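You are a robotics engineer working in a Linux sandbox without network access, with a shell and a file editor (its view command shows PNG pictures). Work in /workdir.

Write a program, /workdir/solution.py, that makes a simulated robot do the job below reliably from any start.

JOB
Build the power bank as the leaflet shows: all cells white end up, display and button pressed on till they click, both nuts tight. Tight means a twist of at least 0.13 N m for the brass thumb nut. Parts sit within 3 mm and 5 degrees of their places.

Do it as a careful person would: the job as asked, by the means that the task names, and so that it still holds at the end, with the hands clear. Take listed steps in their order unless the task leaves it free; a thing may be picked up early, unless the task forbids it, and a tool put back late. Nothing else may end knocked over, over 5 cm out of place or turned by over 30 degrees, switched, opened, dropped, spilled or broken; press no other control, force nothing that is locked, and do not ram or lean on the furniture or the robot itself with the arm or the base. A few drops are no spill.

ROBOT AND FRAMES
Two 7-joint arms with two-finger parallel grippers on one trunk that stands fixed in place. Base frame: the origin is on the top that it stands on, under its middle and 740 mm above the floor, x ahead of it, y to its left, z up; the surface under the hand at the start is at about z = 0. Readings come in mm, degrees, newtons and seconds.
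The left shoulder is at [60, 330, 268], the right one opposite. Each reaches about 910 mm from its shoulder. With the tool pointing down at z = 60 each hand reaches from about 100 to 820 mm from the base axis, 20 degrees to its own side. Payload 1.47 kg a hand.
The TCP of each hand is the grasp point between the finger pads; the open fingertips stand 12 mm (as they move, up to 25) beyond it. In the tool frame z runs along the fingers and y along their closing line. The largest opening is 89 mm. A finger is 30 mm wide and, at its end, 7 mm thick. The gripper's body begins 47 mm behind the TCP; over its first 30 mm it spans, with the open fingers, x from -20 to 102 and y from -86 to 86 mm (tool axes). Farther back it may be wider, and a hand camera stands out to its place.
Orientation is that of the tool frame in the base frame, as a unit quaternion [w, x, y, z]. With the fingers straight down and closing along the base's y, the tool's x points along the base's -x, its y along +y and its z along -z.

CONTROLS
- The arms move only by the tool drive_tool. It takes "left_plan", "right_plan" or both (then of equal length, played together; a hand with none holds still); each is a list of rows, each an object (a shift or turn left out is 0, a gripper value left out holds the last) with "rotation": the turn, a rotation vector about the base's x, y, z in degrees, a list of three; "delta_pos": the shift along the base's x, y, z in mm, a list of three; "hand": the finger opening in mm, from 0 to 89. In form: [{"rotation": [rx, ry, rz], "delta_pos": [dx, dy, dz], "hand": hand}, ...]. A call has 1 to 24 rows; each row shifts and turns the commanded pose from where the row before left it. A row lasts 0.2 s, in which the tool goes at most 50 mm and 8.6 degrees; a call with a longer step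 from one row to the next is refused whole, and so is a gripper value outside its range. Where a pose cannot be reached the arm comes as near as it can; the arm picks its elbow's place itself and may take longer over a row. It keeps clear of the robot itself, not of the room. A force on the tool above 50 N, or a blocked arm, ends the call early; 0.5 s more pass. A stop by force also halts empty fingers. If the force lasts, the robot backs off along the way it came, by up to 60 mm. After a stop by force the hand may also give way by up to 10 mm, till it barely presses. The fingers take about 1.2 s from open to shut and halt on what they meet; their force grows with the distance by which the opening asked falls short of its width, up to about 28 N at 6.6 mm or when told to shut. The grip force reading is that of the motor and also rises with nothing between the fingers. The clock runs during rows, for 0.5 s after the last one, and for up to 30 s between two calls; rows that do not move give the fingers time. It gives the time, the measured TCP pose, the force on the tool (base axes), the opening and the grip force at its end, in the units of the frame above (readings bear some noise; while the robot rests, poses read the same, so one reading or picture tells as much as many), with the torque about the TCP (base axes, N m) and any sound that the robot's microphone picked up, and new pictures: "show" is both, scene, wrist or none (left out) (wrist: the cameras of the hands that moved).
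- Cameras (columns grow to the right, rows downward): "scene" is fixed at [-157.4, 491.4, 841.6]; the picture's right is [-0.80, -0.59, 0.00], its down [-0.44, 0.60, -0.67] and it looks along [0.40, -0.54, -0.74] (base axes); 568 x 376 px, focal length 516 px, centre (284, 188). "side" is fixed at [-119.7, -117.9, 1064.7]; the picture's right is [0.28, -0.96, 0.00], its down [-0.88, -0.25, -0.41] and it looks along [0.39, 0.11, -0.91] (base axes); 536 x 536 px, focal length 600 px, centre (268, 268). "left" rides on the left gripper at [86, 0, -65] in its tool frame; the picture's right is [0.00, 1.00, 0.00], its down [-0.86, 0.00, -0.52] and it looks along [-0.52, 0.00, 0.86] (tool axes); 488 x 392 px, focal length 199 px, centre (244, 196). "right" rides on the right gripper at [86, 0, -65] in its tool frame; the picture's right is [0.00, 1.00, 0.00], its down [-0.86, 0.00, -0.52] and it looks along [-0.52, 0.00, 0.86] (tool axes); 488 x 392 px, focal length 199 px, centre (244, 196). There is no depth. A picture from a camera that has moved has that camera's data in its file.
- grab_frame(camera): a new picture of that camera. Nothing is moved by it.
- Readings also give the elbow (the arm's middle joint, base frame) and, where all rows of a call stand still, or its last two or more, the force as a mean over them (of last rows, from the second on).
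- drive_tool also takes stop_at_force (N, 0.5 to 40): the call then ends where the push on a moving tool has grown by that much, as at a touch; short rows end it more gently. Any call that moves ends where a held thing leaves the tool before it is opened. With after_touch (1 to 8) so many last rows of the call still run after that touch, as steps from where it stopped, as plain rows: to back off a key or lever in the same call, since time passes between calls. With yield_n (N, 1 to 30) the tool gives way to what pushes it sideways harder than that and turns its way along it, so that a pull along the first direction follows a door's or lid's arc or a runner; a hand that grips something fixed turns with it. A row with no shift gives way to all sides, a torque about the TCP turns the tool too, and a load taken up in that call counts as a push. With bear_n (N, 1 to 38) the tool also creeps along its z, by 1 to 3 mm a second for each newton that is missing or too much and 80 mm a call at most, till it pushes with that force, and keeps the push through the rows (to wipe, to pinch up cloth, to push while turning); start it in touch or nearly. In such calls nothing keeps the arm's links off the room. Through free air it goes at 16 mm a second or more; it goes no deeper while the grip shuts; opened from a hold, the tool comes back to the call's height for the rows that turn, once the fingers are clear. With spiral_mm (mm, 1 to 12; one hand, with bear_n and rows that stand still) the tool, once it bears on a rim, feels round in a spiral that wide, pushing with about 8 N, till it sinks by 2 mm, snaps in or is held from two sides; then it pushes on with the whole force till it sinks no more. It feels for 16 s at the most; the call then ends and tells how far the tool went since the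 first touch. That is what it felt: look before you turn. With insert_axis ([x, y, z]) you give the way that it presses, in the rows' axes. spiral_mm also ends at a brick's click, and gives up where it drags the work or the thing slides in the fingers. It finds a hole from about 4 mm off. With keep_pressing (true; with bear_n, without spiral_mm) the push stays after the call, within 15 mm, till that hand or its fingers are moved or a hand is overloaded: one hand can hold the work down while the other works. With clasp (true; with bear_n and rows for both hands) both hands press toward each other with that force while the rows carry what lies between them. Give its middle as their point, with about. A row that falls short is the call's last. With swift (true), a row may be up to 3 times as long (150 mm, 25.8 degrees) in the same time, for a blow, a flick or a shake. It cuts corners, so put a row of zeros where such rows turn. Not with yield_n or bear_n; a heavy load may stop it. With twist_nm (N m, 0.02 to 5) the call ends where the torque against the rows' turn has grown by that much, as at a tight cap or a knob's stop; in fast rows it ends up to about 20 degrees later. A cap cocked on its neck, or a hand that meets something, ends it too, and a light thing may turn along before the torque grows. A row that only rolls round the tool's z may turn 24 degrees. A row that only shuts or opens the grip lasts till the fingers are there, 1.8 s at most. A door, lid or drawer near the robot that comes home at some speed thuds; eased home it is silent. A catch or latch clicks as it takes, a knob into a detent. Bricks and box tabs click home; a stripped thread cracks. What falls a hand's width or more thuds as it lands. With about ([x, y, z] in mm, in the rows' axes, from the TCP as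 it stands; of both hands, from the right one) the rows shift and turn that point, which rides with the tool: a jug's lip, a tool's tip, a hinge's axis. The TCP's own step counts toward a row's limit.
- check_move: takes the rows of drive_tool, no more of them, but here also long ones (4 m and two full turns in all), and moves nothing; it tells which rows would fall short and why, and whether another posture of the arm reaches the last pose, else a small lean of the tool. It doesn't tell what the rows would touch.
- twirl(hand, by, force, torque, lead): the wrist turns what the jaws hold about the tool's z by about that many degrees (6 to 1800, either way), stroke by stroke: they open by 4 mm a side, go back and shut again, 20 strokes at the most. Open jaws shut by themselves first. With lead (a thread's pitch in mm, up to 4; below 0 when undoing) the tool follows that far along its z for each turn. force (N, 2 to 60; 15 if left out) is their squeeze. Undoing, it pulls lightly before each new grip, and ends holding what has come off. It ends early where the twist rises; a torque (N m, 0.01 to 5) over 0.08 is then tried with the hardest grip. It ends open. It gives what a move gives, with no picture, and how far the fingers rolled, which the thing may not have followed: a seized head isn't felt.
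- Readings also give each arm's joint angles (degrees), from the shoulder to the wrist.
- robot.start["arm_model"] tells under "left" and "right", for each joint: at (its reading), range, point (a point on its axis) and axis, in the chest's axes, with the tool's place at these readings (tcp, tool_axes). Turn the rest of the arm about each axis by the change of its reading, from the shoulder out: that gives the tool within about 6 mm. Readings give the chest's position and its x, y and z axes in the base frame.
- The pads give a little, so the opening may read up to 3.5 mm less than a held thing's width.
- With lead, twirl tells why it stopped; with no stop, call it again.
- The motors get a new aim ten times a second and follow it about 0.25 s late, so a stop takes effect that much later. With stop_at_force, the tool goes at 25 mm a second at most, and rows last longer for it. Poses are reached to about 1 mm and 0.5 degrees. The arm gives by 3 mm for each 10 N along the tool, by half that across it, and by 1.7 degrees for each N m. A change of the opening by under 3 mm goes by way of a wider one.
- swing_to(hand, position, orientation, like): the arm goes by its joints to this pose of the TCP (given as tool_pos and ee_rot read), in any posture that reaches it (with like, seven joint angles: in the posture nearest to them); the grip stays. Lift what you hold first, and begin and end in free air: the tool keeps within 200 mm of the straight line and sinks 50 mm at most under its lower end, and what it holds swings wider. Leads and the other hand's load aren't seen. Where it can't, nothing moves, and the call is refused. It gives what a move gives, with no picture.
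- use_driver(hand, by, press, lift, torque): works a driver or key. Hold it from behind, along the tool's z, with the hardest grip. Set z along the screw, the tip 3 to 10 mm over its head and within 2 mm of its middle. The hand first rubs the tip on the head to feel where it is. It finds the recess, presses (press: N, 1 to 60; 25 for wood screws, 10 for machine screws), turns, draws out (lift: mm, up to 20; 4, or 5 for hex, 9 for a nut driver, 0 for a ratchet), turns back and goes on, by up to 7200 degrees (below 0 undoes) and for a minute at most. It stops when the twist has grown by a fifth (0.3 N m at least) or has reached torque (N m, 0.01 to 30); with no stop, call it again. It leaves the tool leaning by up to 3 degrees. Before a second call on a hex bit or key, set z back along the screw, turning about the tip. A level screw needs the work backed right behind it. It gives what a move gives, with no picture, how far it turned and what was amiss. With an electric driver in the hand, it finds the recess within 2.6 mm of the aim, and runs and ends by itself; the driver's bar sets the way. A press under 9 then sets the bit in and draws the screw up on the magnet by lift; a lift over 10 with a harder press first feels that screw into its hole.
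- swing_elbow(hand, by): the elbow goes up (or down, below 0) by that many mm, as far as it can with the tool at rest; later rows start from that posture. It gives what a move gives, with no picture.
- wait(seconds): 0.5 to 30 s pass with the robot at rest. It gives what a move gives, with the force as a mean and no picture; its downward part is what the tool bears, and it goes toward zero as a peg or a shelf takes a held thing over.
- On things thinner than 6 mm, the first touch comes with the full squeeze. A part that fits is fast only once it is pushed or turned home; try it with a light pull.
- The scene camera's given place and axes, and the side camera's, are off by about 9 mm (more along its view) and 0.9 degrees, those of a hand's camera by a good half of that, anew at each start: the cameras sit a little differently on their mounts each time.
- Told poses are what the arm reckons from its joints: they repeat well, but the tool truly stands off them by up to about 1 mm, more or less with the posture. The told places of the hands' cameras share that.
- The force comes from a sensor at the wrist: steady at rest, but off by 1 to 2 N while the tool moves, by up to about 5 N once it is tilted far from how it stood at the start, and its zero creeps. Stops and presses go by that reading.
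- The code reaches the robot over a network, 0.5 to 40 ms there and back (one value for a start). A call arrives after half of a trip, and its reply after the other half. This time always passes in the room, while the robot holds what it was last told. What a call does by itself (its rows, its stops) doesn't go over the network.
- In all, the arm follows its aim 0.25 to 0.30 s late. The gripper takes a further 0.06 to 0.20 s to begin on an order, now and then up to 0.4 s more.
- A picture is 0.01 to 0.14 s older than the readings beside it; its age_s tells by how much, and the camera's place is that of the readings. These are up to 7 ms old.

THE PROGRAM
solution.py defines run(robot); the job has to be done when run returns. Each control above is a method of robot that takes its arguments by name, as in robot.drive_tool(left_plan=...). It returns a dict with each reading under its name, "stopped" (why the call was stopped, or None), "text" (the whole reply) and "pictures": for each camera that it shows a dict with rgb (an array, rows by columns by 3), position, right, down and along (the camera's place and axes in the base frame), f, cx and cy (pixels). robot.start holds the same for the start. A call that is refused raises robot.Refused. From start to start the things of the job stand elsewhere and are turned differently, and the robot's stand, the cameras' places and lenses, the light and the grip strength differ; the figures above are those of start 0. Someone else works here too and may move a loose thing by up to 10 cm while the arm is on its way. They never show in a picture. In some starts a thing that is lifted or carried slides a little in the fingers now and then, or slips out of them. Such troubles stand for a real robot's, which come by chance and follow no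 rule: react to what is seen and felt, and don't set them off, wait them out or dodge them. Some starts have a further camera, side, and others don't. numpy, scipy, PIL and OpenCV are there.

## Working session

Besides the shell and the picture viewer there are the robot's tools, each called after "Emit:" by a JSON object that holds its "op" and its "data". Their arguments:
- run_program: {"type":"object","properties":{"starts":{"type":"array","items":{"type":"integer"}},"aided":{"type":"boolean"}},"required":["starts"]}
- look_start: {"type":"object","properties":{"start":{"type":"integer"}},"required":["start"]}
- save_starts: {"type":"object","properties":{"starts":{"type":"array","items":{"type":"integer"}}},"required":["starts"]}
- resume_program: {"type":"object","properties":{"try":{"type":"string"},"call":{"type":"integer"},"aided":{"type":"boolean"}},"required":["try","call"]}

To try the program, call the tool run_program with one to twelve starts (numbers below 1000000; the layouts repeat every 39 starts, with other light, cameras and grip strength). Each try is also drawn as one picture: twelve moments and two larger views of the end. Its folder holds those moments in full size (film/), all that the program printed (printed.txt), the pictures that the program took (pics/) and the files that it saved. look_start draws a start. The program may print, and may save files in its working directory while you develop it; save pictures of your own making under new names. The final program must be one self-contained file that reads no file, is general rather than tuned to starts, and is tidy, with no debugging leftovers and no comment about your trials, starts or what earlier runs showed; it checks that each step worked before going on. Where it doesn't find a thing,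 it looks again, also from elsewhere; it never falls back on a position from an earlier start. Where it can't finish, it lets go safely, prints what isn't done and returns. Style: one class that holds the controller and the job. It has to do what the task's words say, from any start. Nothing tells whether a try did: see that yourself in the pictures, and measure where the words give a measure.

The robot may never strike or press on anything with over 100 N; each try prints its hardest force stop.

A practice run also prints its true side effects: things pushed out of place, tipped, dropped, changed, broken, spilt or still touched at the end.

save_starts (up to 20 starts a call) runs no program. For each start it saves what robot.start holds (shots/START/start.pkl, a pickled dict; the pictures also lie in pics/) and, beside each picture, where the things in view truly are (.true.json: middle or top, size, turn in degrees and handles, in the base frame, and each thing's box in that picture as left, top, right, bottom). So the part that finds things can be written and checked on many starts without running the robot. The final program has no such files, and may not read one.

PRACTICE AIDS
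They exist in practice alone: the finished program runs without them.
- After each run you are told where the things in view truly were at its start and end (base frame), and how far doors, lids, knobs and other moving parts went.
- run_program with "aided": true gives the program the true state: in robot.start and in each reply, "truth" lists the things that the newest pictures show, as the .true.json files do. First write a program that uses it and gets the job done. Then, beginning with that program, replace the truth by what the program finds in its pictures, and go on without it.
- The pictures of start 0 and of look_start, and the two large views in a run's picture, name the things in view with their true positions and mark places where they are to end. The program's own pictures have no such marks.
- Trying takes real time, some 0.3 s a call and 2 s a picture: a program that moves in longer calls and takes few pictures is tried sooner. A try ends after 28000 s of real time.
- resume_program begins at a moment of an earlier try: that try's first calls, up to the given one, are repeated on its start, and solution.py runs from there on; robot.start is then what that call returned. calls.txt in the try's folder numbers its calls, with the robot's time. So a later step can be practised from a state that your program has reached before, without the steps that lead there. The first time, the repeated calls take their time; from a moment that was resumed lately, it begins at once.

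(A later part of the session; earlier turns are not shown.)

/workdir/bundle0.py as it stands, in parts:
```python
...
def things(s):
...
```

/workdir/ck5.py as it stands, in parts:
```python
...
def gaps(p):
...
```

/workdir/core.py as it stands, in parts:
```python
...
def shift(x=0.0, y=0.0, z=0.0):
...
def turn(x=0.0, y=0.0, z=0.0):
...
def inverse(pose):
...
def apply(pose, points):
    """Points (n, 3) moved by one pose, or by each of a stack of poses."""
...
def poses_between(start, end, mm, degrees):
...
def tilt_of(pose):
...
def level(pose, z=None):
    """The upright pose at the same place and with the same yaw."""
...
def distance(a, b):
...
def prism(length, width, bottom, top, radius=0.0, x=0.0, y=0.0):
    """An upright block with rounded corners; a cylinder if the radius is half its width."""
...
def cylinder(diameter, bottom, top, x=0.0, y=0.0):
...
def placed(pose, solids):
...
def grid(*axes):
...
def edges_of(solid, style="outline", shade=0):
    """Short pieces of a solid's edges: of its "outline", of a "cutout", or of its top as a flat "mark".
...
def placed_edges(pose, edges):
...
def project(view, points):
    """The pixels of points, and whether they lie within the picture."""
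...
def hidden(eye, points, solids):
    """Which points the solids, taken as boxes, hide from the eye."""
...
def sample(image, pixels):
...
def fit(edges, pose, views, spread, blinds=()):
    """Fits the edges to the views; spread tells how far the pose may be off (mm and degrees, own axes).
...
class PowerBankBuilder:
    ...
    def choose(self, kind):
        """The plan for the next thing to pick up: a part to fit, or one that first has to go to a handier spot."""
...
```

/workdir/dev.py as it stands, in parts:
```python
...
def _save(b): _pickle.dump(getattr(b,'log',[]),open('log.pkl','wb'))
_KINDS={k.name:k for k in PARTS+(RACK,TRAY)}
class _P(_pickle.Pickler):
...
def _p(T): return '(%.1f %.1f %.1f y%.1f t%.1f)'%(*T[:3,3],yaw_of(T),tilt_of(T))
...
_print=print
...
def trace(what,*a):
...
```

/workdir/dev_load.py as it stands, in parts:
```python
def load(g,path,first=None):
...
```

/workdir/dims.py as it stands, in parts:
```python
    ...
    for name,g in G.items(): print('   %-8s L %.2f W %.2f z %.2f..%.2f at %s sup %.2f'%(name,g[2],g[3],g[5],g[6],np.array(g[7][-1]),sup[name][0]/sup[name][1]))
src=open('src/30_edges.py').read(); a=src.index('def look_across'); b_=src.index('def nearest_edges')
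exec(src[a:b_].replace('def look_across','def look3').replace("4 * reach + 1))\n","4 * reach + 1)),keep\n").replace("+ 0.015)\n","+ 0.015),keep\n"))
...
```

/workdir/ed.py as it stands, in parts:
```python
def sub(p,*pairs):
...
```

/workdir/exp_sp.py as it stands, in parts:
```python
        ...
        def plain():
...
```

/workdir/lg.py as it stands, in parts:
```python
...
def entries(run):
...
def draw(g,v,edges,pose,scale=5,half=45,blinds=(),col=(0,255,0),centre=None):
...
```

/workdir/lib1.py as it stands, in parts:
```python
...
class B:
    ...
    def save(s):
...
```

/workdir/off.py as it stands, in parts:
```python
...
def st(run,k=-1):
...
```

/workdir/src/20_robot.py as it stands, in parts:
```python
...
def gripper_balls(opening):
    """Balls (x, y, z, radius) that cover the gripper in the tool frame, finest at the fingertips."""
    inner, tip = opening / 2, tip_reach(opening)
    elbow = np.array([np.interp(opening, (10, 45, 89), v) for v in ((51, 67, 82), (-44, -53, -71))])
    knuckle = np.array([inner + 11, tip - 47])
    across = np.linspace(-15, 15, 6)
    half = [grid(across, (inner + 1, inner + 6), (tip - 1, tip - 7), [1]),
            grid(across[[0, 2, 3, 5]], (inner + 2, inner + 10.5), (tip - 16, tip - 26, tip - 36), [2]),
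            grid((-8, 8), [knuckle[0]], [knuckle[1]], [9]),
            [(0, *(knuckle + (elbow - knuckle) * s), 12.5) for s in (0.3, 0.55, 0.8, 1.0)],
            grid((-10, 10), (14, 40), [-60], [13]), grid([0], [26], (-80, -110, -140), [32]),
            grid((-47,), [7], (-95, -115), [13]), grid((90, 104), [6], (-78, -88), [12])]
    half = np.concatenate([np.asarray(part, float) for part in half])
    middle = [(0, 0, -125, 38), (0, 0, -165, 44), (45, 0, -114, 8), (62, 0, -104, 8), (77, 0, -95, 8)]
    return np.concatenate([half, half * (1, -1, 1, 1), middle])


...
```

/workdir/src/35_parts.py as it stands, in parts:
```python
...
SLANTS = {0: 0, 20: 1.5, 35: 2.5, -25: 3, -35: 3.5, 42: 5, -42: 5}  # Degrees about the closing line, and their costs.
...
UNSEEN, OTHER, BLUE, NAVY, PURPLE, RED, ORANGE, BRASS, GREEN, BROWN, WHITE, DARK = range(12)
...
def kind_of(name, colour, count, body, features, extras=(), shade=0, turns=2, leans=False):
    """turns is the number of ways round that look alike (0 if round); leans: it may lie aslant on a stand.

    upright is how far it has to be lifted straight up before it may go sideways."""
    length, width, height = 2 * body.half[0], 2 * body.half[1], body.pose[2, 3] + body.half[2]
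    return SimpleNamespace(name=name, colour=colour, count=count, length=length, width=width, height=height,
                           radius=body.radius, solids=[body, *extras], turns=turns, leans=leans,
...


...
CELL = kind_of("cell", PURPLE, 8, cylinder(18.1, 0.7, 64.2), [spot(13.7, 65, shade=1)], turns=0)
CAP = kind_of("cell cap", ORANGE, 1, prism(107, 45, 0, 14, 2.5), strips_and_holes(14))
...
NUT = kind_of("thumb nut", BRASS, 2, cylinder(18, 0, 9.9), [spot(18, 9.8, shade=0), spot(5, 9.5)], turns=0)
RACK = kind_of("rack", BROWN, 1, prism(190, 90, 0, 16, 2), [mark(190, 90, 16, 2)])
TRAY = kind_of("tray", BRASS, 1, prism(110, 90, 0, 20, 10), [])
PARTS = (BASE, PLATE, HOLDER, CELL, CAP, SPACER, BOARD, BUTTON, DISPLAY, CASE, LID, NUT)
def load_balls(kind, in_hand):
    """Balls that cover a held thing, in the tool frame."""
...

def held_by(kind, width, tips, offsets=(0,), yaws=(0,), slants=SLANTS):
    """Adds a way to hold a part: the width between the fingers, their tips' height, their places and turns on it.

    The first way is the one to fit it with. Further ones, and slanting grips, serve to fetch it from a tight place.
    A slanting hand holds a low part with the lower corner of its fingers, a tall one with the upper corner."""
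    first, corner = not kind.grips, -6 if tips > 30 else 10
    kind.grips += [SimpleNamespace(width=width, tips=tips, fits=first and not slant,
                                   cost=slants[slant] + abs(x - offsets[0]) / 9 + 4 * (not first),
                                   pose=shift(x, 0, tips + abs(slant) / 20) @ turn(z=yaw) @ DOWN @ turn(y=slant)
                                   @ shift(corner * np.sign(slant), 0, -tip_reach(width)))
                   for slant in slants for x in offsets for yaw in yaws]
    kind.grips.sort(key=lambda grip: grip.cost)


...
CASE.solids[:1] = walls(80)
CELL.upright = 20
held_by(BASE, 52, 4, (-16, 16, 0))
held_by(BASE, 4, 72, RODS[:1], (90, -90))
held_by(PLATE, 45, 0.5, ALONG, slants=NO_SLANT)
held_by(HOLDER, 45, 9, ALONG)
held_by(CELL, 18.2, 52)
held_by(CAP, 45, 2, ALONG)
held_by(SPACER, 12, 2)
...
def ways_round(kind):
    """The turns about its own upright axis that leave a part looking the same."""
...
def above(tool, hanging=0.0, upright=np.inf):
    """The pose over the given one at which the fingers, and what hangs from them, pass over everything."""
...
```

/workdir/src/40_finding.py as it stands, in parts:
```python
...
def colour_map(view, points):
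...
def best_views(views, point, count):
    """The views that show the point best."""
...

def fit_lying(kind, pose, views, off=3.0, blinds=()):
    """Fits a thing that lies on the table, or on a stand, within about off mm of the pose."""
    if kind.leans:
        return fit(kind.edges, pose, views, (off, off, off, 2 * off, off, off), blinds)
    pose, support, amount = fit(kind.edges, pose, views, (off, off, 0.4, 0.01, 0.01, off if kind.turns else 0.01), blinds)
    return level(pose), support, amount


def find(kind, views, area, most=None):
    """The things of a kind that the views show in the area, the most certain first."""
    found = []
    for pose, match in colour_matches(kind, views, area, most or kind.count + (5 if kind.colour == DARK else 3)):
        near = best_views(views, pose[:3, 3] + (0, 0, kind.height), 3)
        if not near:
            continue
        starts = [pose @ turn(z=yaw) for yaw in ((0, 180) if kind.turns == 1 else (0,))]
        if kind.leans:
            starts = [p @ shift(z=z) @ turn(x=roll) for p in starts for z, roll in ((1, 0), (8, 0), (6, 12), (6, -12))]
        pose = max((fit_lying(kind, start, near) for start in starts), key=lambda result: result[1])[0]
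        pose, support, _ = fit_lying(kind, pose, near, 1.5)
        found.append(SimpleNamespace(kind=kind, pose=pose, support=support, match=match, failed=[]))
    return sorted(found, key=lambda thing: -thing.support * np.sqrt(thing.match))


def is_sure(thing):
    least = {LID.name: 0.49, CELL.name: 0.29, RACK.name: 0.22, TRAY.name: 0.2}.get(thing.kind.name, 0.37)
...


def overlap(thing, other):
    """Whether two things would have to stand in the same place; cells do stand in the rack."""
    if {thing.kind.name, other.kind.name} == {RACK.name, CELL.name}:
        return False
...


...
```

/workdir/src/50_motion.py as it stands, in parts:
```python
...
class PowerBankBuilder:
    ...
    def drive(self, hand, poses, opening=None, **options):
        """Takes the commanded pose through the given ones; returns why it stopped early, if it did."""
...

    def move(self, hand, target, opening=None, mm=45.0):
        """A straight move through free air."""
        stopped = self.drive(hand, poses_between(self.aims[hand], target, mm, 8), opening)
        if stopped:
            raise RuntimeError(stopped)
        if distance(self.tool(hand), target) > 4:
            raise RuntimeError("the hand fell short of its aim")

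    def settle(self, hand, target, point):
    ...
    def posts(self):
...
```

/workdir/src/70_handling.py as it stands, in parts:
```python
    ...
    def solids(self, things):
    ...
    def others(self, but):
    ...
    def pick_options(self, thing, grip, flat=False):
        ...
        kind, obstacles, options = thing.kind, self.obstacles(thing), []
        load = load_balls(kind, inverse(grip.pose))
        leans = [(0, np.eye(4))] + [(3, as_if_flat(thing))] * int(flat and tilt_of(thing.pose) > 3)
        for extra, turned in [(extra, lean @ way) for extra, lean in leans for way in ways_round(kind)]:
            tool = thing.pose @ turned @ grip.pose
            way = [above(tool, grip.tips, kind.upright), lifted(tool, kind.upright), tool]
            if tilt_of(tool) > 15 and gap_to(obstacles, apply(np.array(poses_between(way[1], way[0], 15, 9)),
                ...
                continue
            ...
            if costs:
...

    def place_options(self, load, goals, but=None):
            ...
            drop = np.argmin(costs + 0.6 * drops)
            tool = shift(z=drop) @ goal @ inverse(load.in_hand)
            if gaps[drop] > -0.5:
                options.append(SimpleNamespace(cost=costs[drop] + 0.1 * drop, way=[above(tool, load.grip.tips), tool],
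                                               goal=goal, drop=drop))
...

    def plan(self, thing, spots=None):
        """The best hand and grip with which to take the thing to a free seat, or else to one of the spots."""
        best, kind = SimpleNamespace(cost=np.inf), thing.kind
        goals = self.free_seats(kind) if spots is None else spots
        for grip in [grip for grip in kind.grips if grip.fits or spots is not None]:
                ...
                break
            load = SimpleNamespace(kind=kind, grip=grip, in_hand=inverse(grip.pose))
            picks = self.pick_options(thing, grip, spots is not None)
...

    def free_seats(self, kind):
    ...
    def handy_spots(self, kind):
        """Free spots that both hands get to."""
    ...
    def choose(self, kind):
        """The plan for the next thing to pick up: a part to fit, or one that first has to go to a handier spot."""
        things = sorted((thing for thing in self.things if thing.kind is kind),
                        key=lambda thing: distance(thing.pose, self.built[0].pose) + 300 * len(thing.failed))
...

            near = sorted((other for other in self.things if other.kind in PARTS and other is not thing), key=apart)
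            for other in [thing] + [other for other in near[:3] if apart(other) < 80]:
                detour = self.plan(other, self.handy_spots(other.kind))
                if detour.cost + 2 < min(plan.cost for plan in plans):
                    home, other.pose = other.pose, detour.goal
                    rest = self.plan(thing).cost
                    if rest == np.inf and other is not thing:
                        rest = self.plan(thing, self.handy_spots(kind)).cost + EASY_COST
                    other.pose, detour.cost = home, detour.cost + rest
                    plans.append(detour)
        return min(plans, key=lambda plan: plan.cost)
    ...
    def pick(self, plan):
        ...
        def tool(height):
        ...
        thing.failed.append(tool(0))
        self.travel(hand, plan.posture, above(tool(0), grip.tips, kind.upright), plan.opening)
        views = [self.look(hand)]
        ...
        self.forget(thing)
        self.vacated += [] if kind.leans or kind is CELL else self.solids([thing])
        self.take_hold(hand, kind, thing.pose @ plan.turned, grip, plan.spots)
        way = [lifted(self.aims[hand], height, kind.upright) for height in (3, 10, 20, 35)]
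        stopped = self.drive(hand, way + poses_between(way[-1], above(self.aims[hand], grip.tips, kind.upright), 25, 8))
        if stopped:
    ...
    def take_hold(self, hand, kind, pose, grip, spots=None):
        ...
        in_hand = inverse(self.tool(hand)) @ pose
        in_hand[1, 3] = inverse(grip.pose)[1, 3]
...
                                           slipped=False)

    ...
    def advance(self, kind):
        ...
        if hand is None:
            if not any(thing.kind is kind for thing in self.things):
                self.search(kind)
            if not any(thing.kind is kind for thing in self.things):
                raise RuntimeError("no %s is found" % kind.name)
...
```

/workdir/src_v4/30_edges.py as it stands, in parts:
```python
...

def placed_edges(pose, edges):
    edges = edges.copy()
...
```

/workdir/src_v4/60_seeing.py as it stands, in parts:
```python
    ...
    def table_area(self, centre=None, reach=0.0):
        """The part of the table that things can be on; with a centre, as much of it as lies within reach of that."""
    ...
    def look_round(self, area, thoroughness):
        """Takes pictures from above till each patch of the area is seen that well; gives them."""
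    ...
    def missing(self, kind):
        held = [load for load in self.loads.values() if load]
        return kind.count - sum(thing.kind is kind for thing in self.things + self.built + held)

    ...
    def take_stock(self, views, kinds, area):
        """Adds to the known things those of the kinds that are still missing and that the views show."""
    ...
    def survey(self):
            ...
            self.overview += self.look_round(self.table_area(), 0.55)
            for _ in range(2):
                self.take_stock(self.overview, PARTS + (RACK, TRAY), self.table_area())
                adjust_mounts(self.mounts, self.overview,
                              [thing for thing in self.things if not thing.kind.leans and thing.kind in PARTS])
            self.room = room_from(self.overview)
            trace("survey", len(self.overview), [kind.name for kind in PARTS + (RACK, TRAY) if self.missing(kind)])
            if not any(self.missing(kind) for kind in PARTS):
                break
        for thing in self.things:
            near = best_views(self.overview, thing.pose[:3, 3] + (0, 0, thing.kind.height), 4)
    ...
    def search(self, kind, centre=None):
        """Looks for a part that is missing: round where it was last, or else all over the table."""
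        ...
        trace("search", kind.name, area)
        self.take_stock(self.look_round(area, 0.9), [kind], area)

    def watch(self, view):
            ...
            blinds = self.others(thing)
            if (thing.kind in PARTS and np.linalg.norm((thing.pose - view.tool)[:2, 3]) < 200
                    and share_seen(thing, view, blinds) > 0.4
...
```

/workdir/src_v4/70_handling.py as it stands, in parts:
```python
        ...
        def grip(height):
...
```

View /workdir/v/x.png

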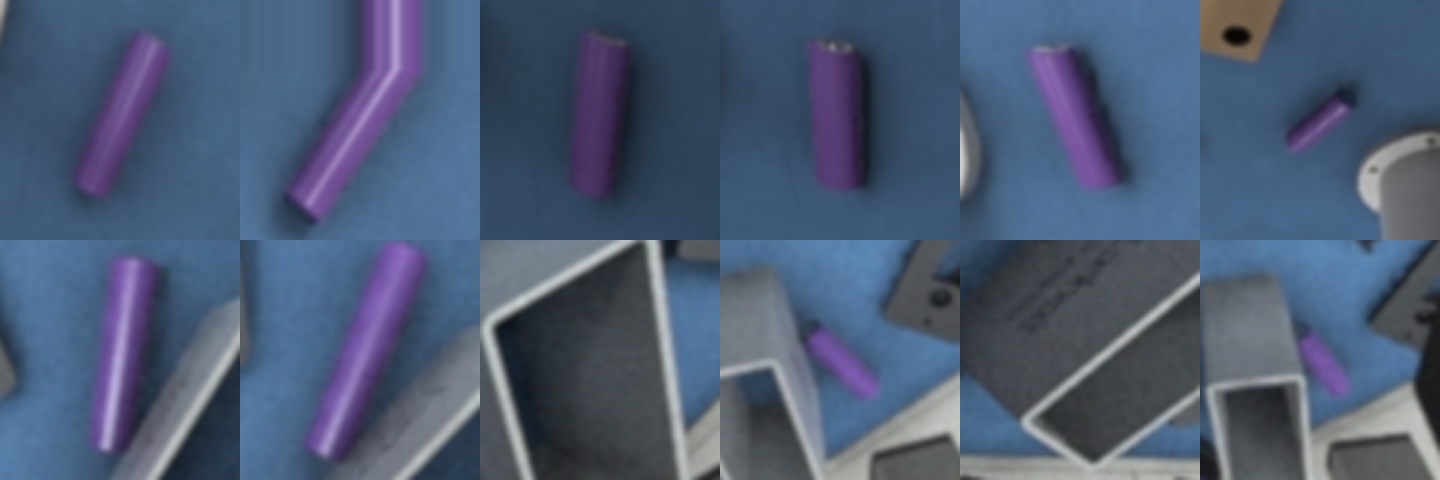

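```bash
cd /workdir; export OMP_NUM_THREADS=1; rm -rf src_v4; cp -r src src_v4; python3 - <<'E'
from ed import sub
sub('20_robot.py',('middle = [(0, 0, -125, 38),','middle = [(-10, 0, -60, 13), (10, 0, -60, 13), (0, 0, -125, 38),'),
(', (45, 0, -114, 8),',',\n              (45, 0, -114, 8),'))
sub('35_parts.py',
('''    upright is how far it has to be lifted straight up before it may go sideways."""''',
'''    upright is how far it has to be lifted straight up before it may go sideways. A kind that is a part which
    has fallen over names that part, and has the part's pose in its own frame as stance."""'''),
('''    return SimpleNamespace(name=name, colour=colour,''','''    kind = SimpleNamespace(name=name, colour=colour,'''),
('''grips=[], upright=3, edges=np.concatenate([edges_of(body, shade=shade), *features]))
''','''grips=[], upright=3, stance=np.eye(4),
                           edges=np.concatenate([edges_of(body, shade=shade), *features]))
    kind.part = kind
    return kind
'''),
('''RACK = kind_of(''','''FALLEN_CELL = kind_of("fallen cell", PURPLE, 0, prism(64, 18, 0, 13), [])
RACK = kind_of('''),
('yaws=(0,), slants=SLANTS):','yaws=(0,), slants=SLANTS, hanging=0):'),
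('''    kind.grips += [SimpleNamespace(width=width, tips=tips, fits=first and not slant,''','''    kind.grips += [SimpleNamespace(width=width, tips=tips, hanging=max(tips, hanging), fits=first and not slant,'''),
('''CELL.upright = 20
''','''CELL.upright = 20
ON_ITS_SIDE = shift(-32.5, 0, 9.05) @ turn(y=90)
vars(FALLEN_CELL).update(part=CELL, stance=ON_ITS_SIDE, solids=placed(ON_ITS_SIDE, CELL.solids),
                         edges=placed_edges(ON_ITS_SIDE, edges_of(CELL.solids[0])))
'''),
('''held_by(CAP,''','''held_by(FALLEN_CELL, 18.2, 3, (10, 20, -5, -18), (0, 180), {45: 0, -45: 0, 33: 2, -33: 2, 55: 2, -55: 2}, 60)
held_by(CAP,'''))
sub('40_finding.py',
('''        pose = max((fit_lying(kind, start, near)''','''        if kind is FALLEN_CELL:
            starts = [pose, shift(z=RACK.height) @ pose]
        pose = max((fit_lying(kind, start, near)'''),
('''def is_sure(thing):''','''def white_end(fallen, views, blinds):
    """How strongly the views tell that a fallen cell's white end lies toward its +x (above 0) or its -x."""
    evidence = 0.0
    for end in (1, -1):
        face = apply(fallen.pose, grid([end * CELL.height / 2], (-3, 0, 3), (7, 10, 13)))
        for view in views:
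            ray = view.pose[:3, 3] - face[4]
            facing = end * ray @ fallen.pose[:3, 0] / np.linalg.norm(ray)
            colours = colour_map(view, face[None])
            if facing > 0.35 and colours.all() and not hidden(view.pose[:3, 3], face, blinds).any():
                light = sample(view.image, project(view, face[None])[0])[..., 1].mean()
                table = np.median(view.image[view.colours == BLUE][:, 1])
                evidence += end * np.clip(np.log(light / table), -1, 1) * facing * (300 / np.linalg.norm(ray)) ** 2
    return evidence


def is_sure(thing):'''),
('''    if {thing.kind.name, other.kind.name} == {RACK.name, CELL.name}:''','''    if {thing.kind.part.name, other.kind.part.name} == {RACK.name, CELL.name}:'''))
sub('50_motion.py',
('''        stopped = self.drive(hand, poses_between(self.aims[hand], target, mm, 8), opening)
        if stopped:
            raise RuntimeError(stopped)
        if distance(self.tool(hand), target) > 4:
            raise RuntimeError("the hand fell short of its aim")
''','''        for _ in range(2):
            stopped = self.drive(hand, poses_between(self.aims[hand], target, mm, 8))
            if stopped:
                raise RuntimeError(stopped)
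            if distance(self.tool(hand), target) < 4:
                return
            self.aims[hand] = self.tool(hand)
        raise RuntimeError("the hand fell short of its aim")
'''),('def move(self, hand, target, opening=None, mm=45.0):','def move(self, hand, target, mm=45.0):'))
sub('60_seeing.py',
('return kind.count - sum(thing.kind is kind for thing in self.things + self.built + held)','return kind.part.count - sum(thing.kind.part is kind.part for thing in self.things + self.built + held)'),
('''        self.take_stock(self.look_round(area, 0.9), [kind], area)
''','''        views, count = self.look_round(area, 0.9), len(self.things)
        self.take_stock(views, [kind.part], area)
        if kind.part is CELL:
            self.take_stock(views, [FALLEN_CELL], area)
        for thing in self.things[count:]:
            if thing.kind is FALLEN_CELL:
                self.find_white_end(thing, views)

    def find_white_end(self, fallen, views):
        """Turns a fallen cell's pose so that its x points to the white end, looking again till that is plain."""
        for _ in range(3):
            if abs(white_end(fallen, views, self.others(fallen))) > 0.25:
                break
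            views = views + self.look_round(self.table_area(fallen.pose, 200), 0.5)
        trace("white end", white_end(fallen, views, self.others(fallen)), len(views))
        if white_end(fallen, views, self.others(fallen)) < 0:
            fallen.pose = fallen.pose @ turn(z=180)
'''),
('if (thing.kind in PARTS and np.linalg','if (thing.kind.part in PARTS and np.linalg'))
s=open('src/70_handling.py').read()
s=s.replace('above(tool, grip.tips','above(tool, grip.hanging').replace('load.grip.tips','load.grip.hanging').replace('above(tool(0), grip.tips','above(tool(0), grip.hanging').replace('above(self.aims[hand], grip.tips','above(self.aims[hand], grip.hanging')
open('src/70_handling.py','w').write(s)
sub('70_handling.py',
('load = load_balls(kind, inverse(grip.pose))','load = load_balls(kind.part, inverse(grip.pose) @ kind.stance)'),
('''        for extra, turned in [(extra, lean @ way) for extra, lean in leans for way in ways_round(kind)]:
''','''        ways = ways_round(kind) if kind.part is kind else [np.eye(4)]
        for extra, turned in [(extra, lean @ way) for extra, lean in leans for way in ways]:
'''),
('goals = self.free_seats(kind) if spots is None else spots','goals = self.free_seats(kind.part) if spots is None else spots'),
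('load = SimpleNamespace(kind=kind, grip=grip, in_hand=inverse(grip.pose))','load = SimpleNamespace(kind=kind.part, grip=grip, in_hand=inverse(grip.pose) @ kind.stance)'),
('''things = sorted((thing for thing in self.things if thing.kind is kind),''','''things = sorted((thing for thing in self.things if thing.kind.part is kind),'''),
('if other.kind in PARTS and other is not thing), key=apart)','if other.kind.part in PARTS and other is not thing), key=apart)'),
('self.plan(other, self.handy_spots(other.kind))','self.plan(other, self.handy_spots(other.kind.part))'),
('''                    home, other.pose = other.pose, detour.goal
''','''                    as_it_is = dict(vars(other))
                    other.kind, other.pose = other.kind.part, detour.goal
'''),
('''                    other.pose, detour.cost = home, detour.cost + rest
''','''                    vars(other).update(as_it_is)
                    detour.cost += rest
'''),
('self.vacated += [] if kind.leans or kind is CELL else','self.vacated += [] if kind.leans or kind.part is CELL else'),
('''        in_hand[1, 3] = inverse(grip.pose)[1, 3]
        self.loads[hand] = SimpleNamespace(kind=kind, grip=grip, in_hand=in_hand, gripped=in_hand, spots=spots,
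                                           slipped=False)''','''        in_hand[1, 3] = inverse(grip.pose)[1, 3]
        self.loads[hand] = SimpleNamespace(kind=kind.part, grip=grip, spots=spots, slipped=False,
                                           in_hand=in_hand @ kind.stance, gripped=in_hand @ kind.stance)'''),
('''            if not any(thing.kind is kind for thing in self.things):
                self.search(kind)
            if not any(thing.kind is kind for thing in self.things):''','''            if not any(thing.kind.part is kind for thing in self.things):
                self.search(kind)
            if not any(thing.kind.part is kind for thing in self.things):'''),
('''            tool = shift(z=drop) @ goal @ inverse(load.in_hand)
            if gaps[drop] > -0.5:''','''            tool = shift(z=drop) @ goal @ inverse(load.in_hand)
            if gaps[drop] > -0.5 and tool[2, 2] < 0:'''))
s=open('dev.py').read().replace('PARTS+(RACK,TRAY)}','PARTS+(RACK,TRAY,FALLEN_CELL)}'); open('dev.py','w').write(s)
E
./build.sh exp_run.py; cat > fc.py <<'E'
from off import *
from off import _print,_p
for run,p in (('039_start30',(174,289,9)),('039_start36',(412,84,9))):
    b=st(run,-1); es=lg.entries('runs/'+run)
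    tr=[l for l in open('runs/%s/trace.txt'%run)]
    es=es[-90:]; vs=[lg.view(globals(),e,b.posts()) for e in es]
    area=b.table_area(shift(*p),160)
    for k in range(0,90,9):
        sel=vs[k:k+9]; f=find(FALLEN_CELL,sel,b.table_area())
        _print(run[-2:],k,[(_p(t.pose),'%.2f %.2f %d'%(t.support,t.match,is_sure(t)),'%.2f'%white_end(t,sel,b.others(None))) for t in f[:2]])
    t=find(FALLEN_CELL,vs,area)[0]
    _print(_p(t.pose),[round(float(white_end(t,[v],b.others(None))),2) for v in vs if white_end(t,[v],b.others(None))])
E
python3 fc.py
```

```text
1955 solution.py
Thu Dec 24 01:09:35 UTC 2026
30 0 [('(173.5 289.7 0.0 y71.7 t0.0)', '0.47 0.97 1', '0.83'), ('(168.0 272.9 0.1 y71.5 t0.0)', '0.29 0.61 0', '0.07')]
30 9 [('(173.6 289.7 0.1 y71.4 t0.0)', '0.45 0.98 1', '0.93'), ('(181.5 301.7 -0.5 y71.4 t0.0)', '0.31 0.65 0', '0.45')]
30 18 [('(173.4 289.3 0.2 y71.4 t0.0)', '0.42 0.97 1', '0.42'), ('(179.3 306.9 0.2 y71.5 t0.0)', '0.27 0.61 0', '-0.02')]
30 27 [('(174.6 288.9 0.1 y69.8 t0.0)', '0.52 0.94 1', '0.46'), ('(180.8 305.7 0.3 y71.0 t0.0)', '0.33 0.63 0', '0.13')]
30 36 [('(173.6 289.2 -0.2 y71.2 t0.0)', '0.35 0.94 0', '0.50'), ('(179.4 307.1 0.1 y71.0 t0.0)', '0.26 0.62 0', '0.14')]
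30 45 [('(172.3 289.8 -0.2 y74.0 t0.0)', '0.32 0.96 0', '0.84'), ('(182.2 -38.8 0.2 y33.3 t0.0)', '0.29 0.63 0', '0.00')]
30 54 [('(173.9 289.3 -0.2 y71.3 t0.0)', '0.53 0.89 1', '0.67'), ('(170.4 279.1 -0.1 y70.5 t0.0)', '0.38 0.59 0', '0.40')]
30 63 [('(173.3 288.9 -0.2 y71.3 t0.0)', '0.41 0.95 1', '0.18'), ('(168.0 273.8 -0.3 y70.9 t0.0)', '0.27 0.63 0', '-0.07')]
30 72 [('(173.4 289.4 -0.1 y71.1 t0.0)', '0.56 0.92 1', '1.36'), ('(170.6 281.0 0.1 y70.9 t0.0)', '0.42 0.59 0', '0.84')]
30 81 [('(171.9 290.3 0.0 y72.4 t0.0)', '0.34 0.95 0', '0.43'), ('(174.1 276.5 15.9 y72.2 t0.0)', '0.28 0.61 0', '0.40')]
(173.6 290.2 0.1 y71.3 t0.0) [0.28, 0.13, 0.3, 0.37, 0.14, 0.15, 0.26, 0.06, 0.36, 0.3, 0.28, -0.17, 0.19, 0.08, 0.39, 0.07, 0.39, 0.09, 0.22, 0.35, 0.12, 0.06, 0.32, -0.04, 0.41, 0.26, 0.27, 0.1, 0.36, 0.07]
36 0 [('(411.5 83.7 -0.3 y173.7 t0.0)', '0.45 0.89 1', '-0.22'), ('(392.1 86.0 -0.2 y172.2 t0.0)', '0.33 0.56 0', '0.00')]
36 9 [('(417.8 -67.9 16.2 y-1.6 t0.0)', '0.28 0.60 0', '0.00'), ('(389.6 -60.6 -0.0 y3.0 t0.0)', '0.27 0.51 0', '0.00')]
36 18 [('(412.6 78.0 16.2 y171.7 t0.0)', '0.30 0.93 0', '0.00'), ('(430.4 74.8 0.0 y172.8 t0.0)', '0.31 0.59 0', '0.00')]
36 27 [('(411.9 83.7 0.2 y172.5 t0.0)', '0.41 0.92 1', '-0.36'), ('(393.7 77.1 15.9 y172.4 t0.0)', '0.32 0.61 0', '0.00')]
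36 36 [('(411.0 82.4 -0.1 y171.2 t0.0)', '0.27 0.95 0', '0.07'), ('(423.5 82.7 15.6 y170.9 t0.0)', '0.27 0.62 0', '-0.25')]
36 45 [('(411.6 84.5 -0.3 y174.3 t0.0)', '0.36 0.76 0', '-0.24'), ('(394.4 86.6 0.0 y174.2 t0.0)', '0.31 0.48 0', '0.00')]
36 54 [('(411.3 82.3 0.1 y172.2 t0.0)', '0.33 0.95 0', '-0.26'), ('(389.8 79.2 16.1 y172.5 t0.0)', '0.34 0.62 0', '-0.00')]
36 63 [('(411.8 84.0 -0.5 y174.2 t0.0)', '0.34 0.74 0', '-0.21'), ('(393.3 78.3 16.1 y173.2 t0.0)', '0.31 0.59 0', '0.00')]
36 72 [('(418.1 -56.7 -0.1 y1.0 t0.0)', '0.33 0.49 0', '0.00'), ('(399.9 -87.7 0.5 y177.4 t0.0)', '0.28 0.51 0', '0.00')]
36 81 [('(411.3 83.1 -0.4 y172.4 t0.0)', '0.41 0.97 1', '-0.30'), ('(394.4 85.4 -0.4 y172.1 t0.0)', '0.32 0.62 0', '0.00')]
(410.7 77.7 0.1 y172.0 t0.0) [-0.23, 0.18, 0.23, -0.22]
```

```bash
cd /workdir; export OMP_NUM_THREADS=1; python3 - <<'E'
from ed import sub
sub('35_parts.py',('edges_of(CELL.solids[0])))','edges_of(CELL.solids[0], shade=1)))'))
sub('40_finding.py',
('''def fit_lying(kind, pose, views, off=3.0, blinds=()):
    """Fits a thing that lies on the table, or on a stand, within about off mm of the pose."""
''','''def purple_only(view):
    """The view with a picture of how purple things are, which shading does not change."""
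    ratio = view.image[..., [0, 2]].min(2) / (view.image[..., 1] + 0.005)
    return SimpleNamespace(**{**vars(view), "image": np.clip(ratio, 0.8, 2)[..., None].repeat(3, 2) - np.float32(0.8)})


def fit_lying(kind, pose, views, off=3.0, blinds=()):
    """Fits a thing that lies on the table, or on a stand, within about off mm of the pose."""
    if kind is FALLEN_CELL:
        spread = off, off, off * (len(views) > 1) + 0.01, 0.01, off * (len(views) > 1) + 0.01, off
        pose, support, amount = fit(kind.edges, pose, [purple_only(view) for view in views], spread, blinds)
        ground = [z for z in (0, RACK.height) if abs(pose[2, 3] - z) < 4 and tilt_of(pose) < 7]
        return level(pose, ground[0]) if ground else pose, support, amount
'''),
('''            starts = [pose, shift(z=RACK.height) @ pose]
''','''            starts = [pose @ shift(z=z) @ turn(y=pitch) for z, pitch in ((0, 0), (16, 0), (9, 16), (9, -16))]
'''),
('near = best_views(views, pose[:3, 3] + (0, 0, kind.height), 3)','near = best_views(views, pose[:3, 3] + (0, 0, kind.height), 5 if kind is FALLEN_CELL else 3)'))
E
./build.sh exp_run.py; python3 fc.py
```

```text
1966 solution.py
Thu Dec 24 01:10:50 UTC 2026
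30 0 [('(173.5 289.6 0.0 y71.6 t0.0)', '0.37 0.97 0', '0.83'), ('(178.8 304.6 0.0 y71.7 t0.0)', '0.27 0.63 0', '0.33')]
30 9 [('(173.5 289.3 0.0 y72.6 t0.0)', '0.38 0.98 1', '0.95'), ('(179.5 307.8 0.0 y72.7 t0.0)', '0.27 0.65 0', '0.34')]
30 18 [('(173.7 289.5 0.0 y72.0 t0.0)', '0.39 0.97 1', '0.43'), ('(179.9 308.4 0.0 y72.0 t0.0)', '0.25 0.61 0', '0.00')]
30 27 [('(172.9 289.9 0.0 y72.0 t0.0)', '0.34 0.94 0', '0.41'), ('(180.2 306.4 0.0 y69.7 t0.0)', '0.27 0.63 0', '0.11')]
30 36 [('(173.5 289.7 1.7 y72.5 t9.4)', '0.35 0.94 0', '0.21'), ('(179.8 306.2 0.0 y69.7 t0.0)', '0.25 0.62 0', '0.14')]
30 45 [('(173.5 289.0 3.3 y73.0 t15.2)', '0.35 0.96 0', '0.03'), ('(189.5 -46.8 16.0 y36.4 t0.0)', '0.21 0.63 0', '0.00')]
30 54 [('(173.2 288.0 0.0 y72.1 t0.0)', '0.37 0.89 0', '0.68'), ('(169.6 276.8 0.0 y71.6 t0.0)', '0.28 0.59 0', '0.20')]
30 63 [('(173.4 289.1 0.0 y71.5 t0.0)', '0.35 0.95 0', '0.18'), ('(179.0 306.0 0.0 y72.3 t0.0)', '0.26 0.60 0', '0.12')]
30 72 [('(172.6 290.0 0.0 y71.1 t0.0)', '0.41 0.92 1', '1.34'), ('(178.2 306.9 0.0 y72.1 t0.0)', '0.27 0.57 0', '0.19')]
30 81 [('(173.7 287.2 5.4 y73.6 t14.8)', '0.38 0.95 0', '-0.05'), ('(169.3 272.5 9.0 y71.7 t1.9)', '0.31 0.61 0', '0.08')]
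(173.2 289.3 0.0 y71.7 t0.0) [0.28, 0.11, 0.13, 0.31, 0.37, 0.14, 0.15, 0.27, 0.06, 0.36, 0.3, 0.28, -0.15, 0.19, 0.08, 0.24, 0.38, 0.07, 0.39, 0.08, 0.21, 0.37, 0.12, 0.06, 0.32, 0.01, 0.41, 0.26, 0.27, 0.1, 0.36, 0.07]
36 0 [('(411.1 83.9 0.0 y172.6 t0.0)', '0.39 0.89 1', '-0.23'), ('(391.9 87.5 4.6 y170.7 t1.2)', '0.31 0.56 0', '0.00')]
36 9 [('(415.0 -59.7 0.0 y1.4 t0.0)', '0.26 0.60 0', '0.00'), ('(444.8 -57.5 11.2 y1.5 t14.0)', '0.26 0.43 0', '0.00')]
36 18 [('(410.8 83.0 0.0 y173.8 t0.0)', '0.36 0.93 0', '0.00'), ('(396.4 84.9 2.7 y171.8 t12.1)', '0.30 0.61 0', '0.00')]
36 27 [('(411.2 83.6 0.0 y173.0 t0.0)', '0.31 0.92 0', '-0.36'), ('(391.5 86.0 0.0 y173.3 t0.0)', '0.27 0.61 0', '0.00')]
36 36 [('(410.1 83.1 0.3 y169.8 t16.5)', '0.36 0.95 0', '0.02'), ('(394.6 85.6 5.1 y169.8 t16.7)', '0.36 0.62 0', '0.00')]
36 45 [('(411.1 81.3 0.0 y174.7 t0.0)', '0.34 0.76 0', '-0.24'), ('(391.8 84.5 0.0 y176.7 t0.0)', '0.25 0.48 0', '0.00')]
36 54 [('(410.5 82.9 0.0 y172.9 t0.0)', '0.39 0.95 1', '-0.27'), ('(396.8 85.3 2.5 y170.7 t12.1)', '0.34 0.62 0', '-0.19')]
36 63 [('(412.2 83.5 0.0 y172.9 t0.0)', '0.37 0.74 0', '-0.22'), ('(392.2 86.1 0.0 y173.2 t0.0)', '0.28 0.59 0', '0.00')]
36 72 [('(415.5 -77.2 16.0 y4.5 t0.0)', '0.21 0.48 0', '0.00'), ('(421.5 -55.7 16.0 y1.0 t0.0)', '0.21 0.49 0', '0.00')]
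36 81 [('(410.7 82.7 0.0 y172.1 t0.0)', '0.34 0.97 0', '-0.47'), ('(392.3 85.2 2.1 y179.3 t11.2)', '0.29 0.62 0', '0.00')]
(411.4 83.6 0.0 y173.3 t0.0) [-0.23, -0.36, 0.03, -0.25, -0.36, 0.08, -0.22, -0.3]
```

```bash
cd /workdir; export OMP_NUM_THREADS=1; python3 - <<'E'
from off import *
from off import _print,_p
from PIL import Image
run='039_start30'; b=st(run,-1); es=lg.entries('runs/'+run)[-18:]; vs=[lg.view(globals(),e,b.posts()) for e in es]
pose=shift(173.5,289.4,0)@turn(z=71.6)
vs=best_views(vs,pose[:3,3],5); r1=[];r2=[]
for v in vs:
    r1.append(lg.draw(globals(),v,FALLEN_CELL.edges,pose,scale=4,half=35))
    p=purple_only(v); p.rgb=(p.image/1.2*255).astype(np.uint8)
    r2.append(lg.draw(globals(),p,FALLEN_CELL.edges,pose,scale=4,half=35))
    _print(fit(FALLEN_CELL.edges,pose,[p],(.1,.1,.1,.01,.01,.1))[1:],fit(FALLEN_CELL.edges,pose,[v],(.1,.1,.1,.01,.01,.1))[1:])
Image.fromarray(np.vstack([np.hstack(r1),np.hstack(r2)])).save('v/x.png')
E
```

```text
(np.float64(0.4023403690015845), np.float64(65.67736364160076)) (np.float64(0.15900382925746243), np.float64(65.67842606298589))
(np.float64(0.2671763116969743), np.float64(49.331764246929744)) (np.float64(0.11878090708570933), np.float64(49.331985570155105))
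(np.float64(0.33998418206662107), np.float64(70.9550989342854)) (np.float64(0.06819192074966293), np.float64(70.9570733051768))
(np.float64(0.3767358462714673), np.float64(62.84167843847073)) (np.float64(0.44796632881664694), np.float64(62.84135387590118))
(np.float64(0.353743512318893), np.float64(46.787032683600195)) (np.float64(0.31928496624122155), np.float64(46.78734932074327))
```

View /workdir/v/x.png

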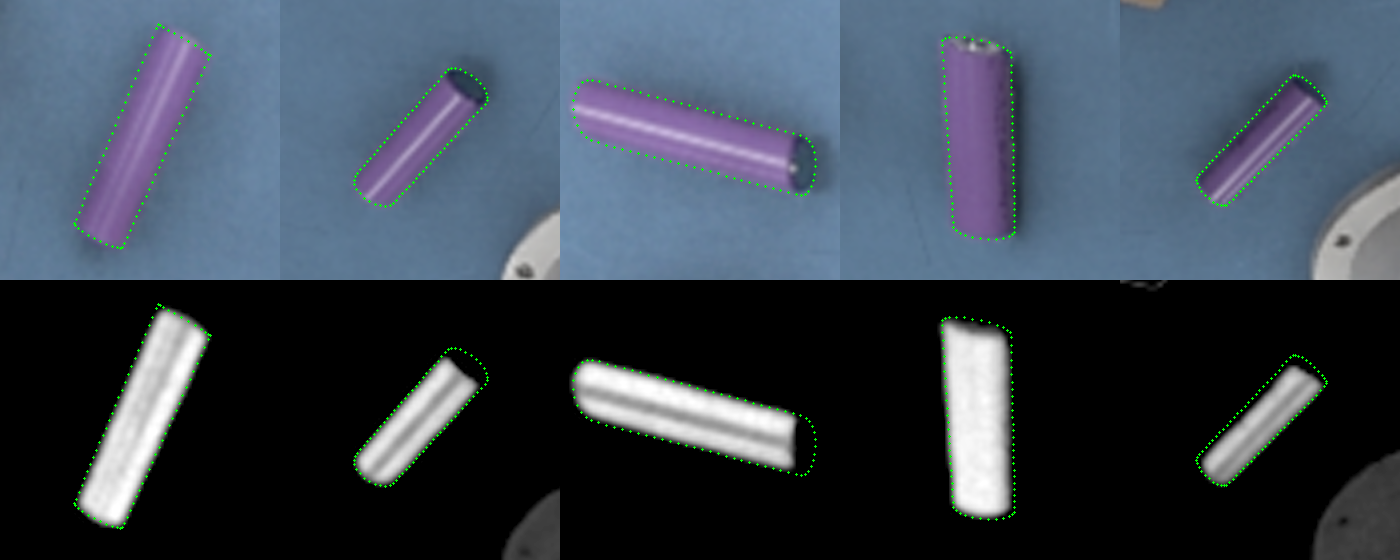

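```bash
cd /workdir; export OMP_NUM_THREADS=1; python3 - <<'E'
from ed import sub
sub('35_parts.py',('edges_of(CELL.solids[0], shade=1)))','sleeve_edges(cylinder(17.2, 1, 64))))'))
sub('30_edges.py',('''def placed_edges(pose, edges):''','''def sleeve_edges(solid):
    """The outline of an upright cylinder's wall alone, as a light patch."""
    edges = edges_of(solid, shade=1)
    rims = edges["flat"] = edges["face"][:, 2] != 0
    edges["face"][rims], edges["wall"][rims] = edges["wall"][rims], edges["face"][rims]
    return edges


def placed_edges(pose, edges):'''))
sub('40_finding.py',('np.clip(ratio, 0.8, 2)[..., None].repeat(3, 2) - np.float32(0.8)','np.clip(ratio - 0.5, 0, 1.2)[..., None].repeat(3, 2)'))
E
./build.sh exp_run.py; python3 fc.py
```

```text
1974 solution.py
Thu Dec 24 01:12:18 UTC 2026
30 0 [('(174.1 289.9 0.0 y71.3 t0.0)', '0.59 0.97 1', '0.71'), ('(176.4 295.9 2.8 y68.9 t12.4)', '0.36 0.63 0', '0.33')]
30 9 [('(173.5 288.9 0.0 y71.3 t0.0)', '0.59 0.98 1', '0.94'), ('(179.1 305.5 0.0 y71.3 t0.0)', '0.39 0.65 0', '0.32')]
30 18 [('(173.8 289.6 0.0 y71.6 t0.0)', '0.62 0.97 1', '0.42'), ('(179.6 307.0 0.0 y71.8 t0.0)', '0.41 0.61 0', '0.00')]
30 27 [('(173.3 289.5 0.0 y70.9 t0.0)', '0.53 0.94 1', '0.43'), ('(177.5 299.4 2.4 y66.8 t15.8)', '0.35 0.63 0', '0.10')]
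30 36 [('(173.9 289.9 0.0 y71.2 t0.0)', '0.59 0.94 1', '0.51'), ('(179.0 303.8 0.0 y71.2 t0.0)', '0.39 0.62 0', '0.18')]
30 45 [('(173.3 289.1 0.0 y71.4 t0.0)', '0.65 0.96 1', '0.84'), ('(169.2 276.6 0.0 y71.3 t0.0)', '0.44 0.61 0', '0.15')]
30 54 [('(173.0 287.6 0.0 y71.1 t0.0)', '0.55 0.89 1', '0.67'), ('(172.0 284.9 0.0 y71.2 t0.0)', '0.49 0.59 1', '0.64')]
30 63 [('(173.9 289.6 0.0 y71.2 t0.0)', '0.59 0.95 1', '0.18'), ('(169.0 274.8 0.0 y71.4 t0.0)', '0.39 0.63 0', '-0.05')]
30 72 [('(173.1 290.0 0.0 y71.3 t0.0)', '0.62 0.92 1', '1.33'), ('(172.7 285.6 0.0 y72.0 t0.0)', '0.51 0.59 1', '1.24')]
30 81 [('(173.7 289.3 0.0 y71.3 t0.0)', '0.74 0.95 1', '0.43'), ('(168.7 274.3 0.0 y71.3 t0.0)', '0.45 0.61 0', '-0.02')]
(173.9 289.6 0.0 y71.4 t0.0) [0.28, 0.13, 0.31, 0.37, 0.14, 0.15, 0.27, 0.06, 0.36, 0.3, 0.28, -0.15, 0.19, 0.08, 0.23, 0.38, 0.07, 0.39, 0.09, 0.22, 0.36, 0.12, 0.06, 0.32, -0.01, 0.41, 0.26, 0.27, 0.1, 0.36, 0.07]
36 0 [('(410.7 85.0 0.0 y172.1 t0.0)', '0.50 0.89 1', '-0.23'), ('(399.2 87.2 4.3 y170.8 t3.6)', '0.42 0.56 0', '-0.15')]
36 9 [('(393.9 -72.2 22.7 y2.2 t0.2)', '0.26 0.51 0', '0.46'), ('(412.5 -61.3 -5.0 y-1.0 t0.1)', '0.24 0.60 0', '0.00')]
36 18 [('(411.0 83.3 0.0 y172.6 t0.0)', '0.53 0.93 1', '0.00'), ('(395.6 85.4 0.0 y172.5 t0.0)', '0.38 0.61 0', '0.00')]
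36 27 [('(411.9 84.1 0.0 y173.1 t0.0)', '0.41 0.92 1', '-0.36'), ('(427.9 82.1 0.0 y172.6 t0.0)', '0.32 0.60 0', '-0.19')]
36 36 [('(411.4 83.2 0.0 y172.9 t0.0)', '0.35 0.95 0', '0.04'), ('(390.1 87.8 6.6 y167.8 t15.9)', '0.33 0.62 0', '0.00')]
36 45 [('(410.8 83.1 0.0 y173.2 t0.0)', '0.43 0.76 1', '-0.25'), ('(425.7 80.5 0.0 y173.5 t0.0)', '0.35 0.50 0', '-0.17')]
36 54 [('(410.6 83.6 0.0 y172.8 t0.0)', '0.43 0.95 1', '-0.27'), ('(397.0 86.0 3.2 y170.6 t11.7)', '0.32 0.62 0', '-0.46')]
36 63 [('(411.0 84.6 0.0 y173.0 t0.0)', '0.50 0.74 1', '-0.22'), ('(395.5 86.3 0.0 y173.5 t0.0)', '0.36 0.59 0', '0.00')]
36 72 [('(417.9 -46.2 6.8 y-1.1 t11.4)', '0.32 0.49 0', '0.00'), ('(400.3 -76.3 25.5 y176.3 t0.5)', '0.23 0.51 0', '-0.47')]
36 81 [('(410.8 83.4 0.0 y172.6 t0.0)', '0.45 0.97 1', '-0.30'), ('(426.8 81.4 0.0 y172.6 t0.0)', '0.34 0.64 0', '-0.34')]
(411.6 84.1 0.0 y172.3 t0.0) [-0.23, -0.37, 0.03, -0.26, -0.36, 0.09, -0.23, -0.31]
```

```bash
cd /workdir; export OMP_NUM_THREADS=1; python3 - <<'E'
from ed import sub
sub('40_finding.py',('''def is_sure(thing):
''','''def is_sure(thing):
    if thing.kind is FALLEN_CELL:
        return thing.support > 0.3 and thing.match > 0.68
'''))
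E
./build.sh exp_run.py; cat exp_ck.py; ls runs/038_start5; head -c 900 runs/038_start5/probe* 2>/dev/null; cat > fc2.py <<'E'
from off import *
from off import _print,_p
import time
for run,p in (('039_start30',(174,289,9)),('039_start36',(412,84,9))):
    b=st(run,-1); es=lg.entries('runs/'+run)[-9:]; vs=[lg.view(globals(),e,b.posts()) for e in es]
    b.look_round=lambda *a:vs; b.search(CELL,shift(*p)); _print([(t.kind.name,_p(t.pose)) for t in b.things if t.kind.part is CELL])
    for k in range(2):
        t0=time.time(); p=b.choose(CELL); _print(p.cost,time.time()-t0)
        _print(p.thing.kind.name,p.hand,tilt_of(p.grip.pose),p.grip.pose[:3,3],p.posture.round(),p.spots and _p(p.goal))
        if p.spots: p.thing.kind,p.thing.pose=p.thing.kind.part,p.goal
E
python3 fc2.py
```

```text
1976 solution.py
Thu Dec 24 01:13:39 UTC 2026
def run(robot):
    import traceback
    b=PowerBankBuilder(robot); data=[]
    try:
        b.survey(); _checkpoint(b,'survey')
        rng=np.random.default_rng(int(abs(b.things[0].pose[0,3])*1000))
        hand=HANDS[rng.integers(2)]; other=HANDS[hand=='left']; sg=1 if hand=='left' else -1
        done=0
        for k in range(200):
            if done>=7: break
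            what=['other','own','other','own','post','other','own'][done]
            centre={'other':b.arms[other].foot,'own':b.arms[hand].foot,'post':np.zeros(3)}[what]
            th=np.radians({'other':sg*rng.uniform(-25,100),'own':rng.uniform(-100,100),'post':sg*rng.uniform(-30,70)}[what])
            out=np.array([np.cos(th),np.sin(th),0]); op=rng.choice([21,27,54,89])
            slant=rng.choice([0,0,20,35,42,-25,-35,-42])
            yaw=np.degrees(th)+(180 if slant>0 else 0 if slant<0 else rng.choice([0,90,180,270]))+180*rng.integers(2)*0
            R=turn(z=yaw)@DOWN@turn(y=slant)
            if slant and R[:3,2]@out>0: R=turn(z=180)@R
            T=shift(*(centre+out*(230 if what!='own' else 260)+(0,0,190)))@R
            cost,q=b.best_posture(hand,[T],gripper_balls(op))
            if cost>12: continue
            try: b.travel(hand,q,T,op)
            except (RuntimeError,robot.Refused): continue
            done+=1
            for n in range(22):
                z=rng.choice([10,10,60,160]); dy=rng.uniform(-30,30); ds=rng.uniform(-8,8); side=rng.uniform(-12,12)*(n%2)
                A=turn(z=dy)@T@turn(y=ds)@turn(x=side); A[:3,3]=centre+out*210+(0,0,z)
                line=[b.aims[hand]]+poses_between(b.aims[hand],A,1e3,1e3)
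                line=[stepped(b.aims[hand],*[v*s for v in step_between(b.aims[hand],A)]) for s in np.linspace(0,1,5)]+[shift(*(-out*8*i))@A for i in range(1,21)]
                rows=[dict(zip(('delta_pos','rotation'),[v.tolist() for v in step_between(p,r)])) for p,r in zip(line,line[1:])]
                try: text=robot.check_move(**{hand+'_plan':rows})['text']
                except robot.Refused as e: text='REFUSED '+str(e)
                data.append(dict(what=what,hand=hand,q=b.joints(hand),qo=b.joints(other),line=np.array(line),text=text[:600],op=b.width(hand),centre=centre))
    except Exception as e:
        tprint(traceback.format_exc()); _print('CRASH',repr(e)[:100])
    finally: _pickle.dump(data,open('ck.pkl','wb'))
calls.txt
ck.pkl
film
film.png
pics
printed.txt
solution.py
state_0000.pkl
swings.txt
trace.txt
[('fallen cell', '(173.7 289.3 0.0 y71.3 t0.0)')]
19.659157862529778 34.926997900009155
fallen cell left 45.00000000000001 [30.75  0.   30.14] [ -14.   -9.  -39.  131.    9.   98. -161.] (410.0 50.0 0.0 y0.0 t0.0)
5.415822070504504 1.4277350902557373
cell left 0.0 [ 0.   0.  77.2] [ 39.  -2.   0. 124.   0.  58.  -6.] None
[('fallen cell', '(410.8 83.4 0.0 y-7.4 t0.0)')]
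inf 14.395819187164307Traceback (most recent call last):
  File "/workdir/fc2.py", line 9, in <module>
    _print(p.thing.kind.name,p.hand,tilt_of(p.grip.pose),p.grip.pose[:3,3],p.posture.round(),p.spots and _p(p.goal))
           ^^^^^^^
AttributeError: 'types.SimpleNamespace' object has no attribute 'thing'
```

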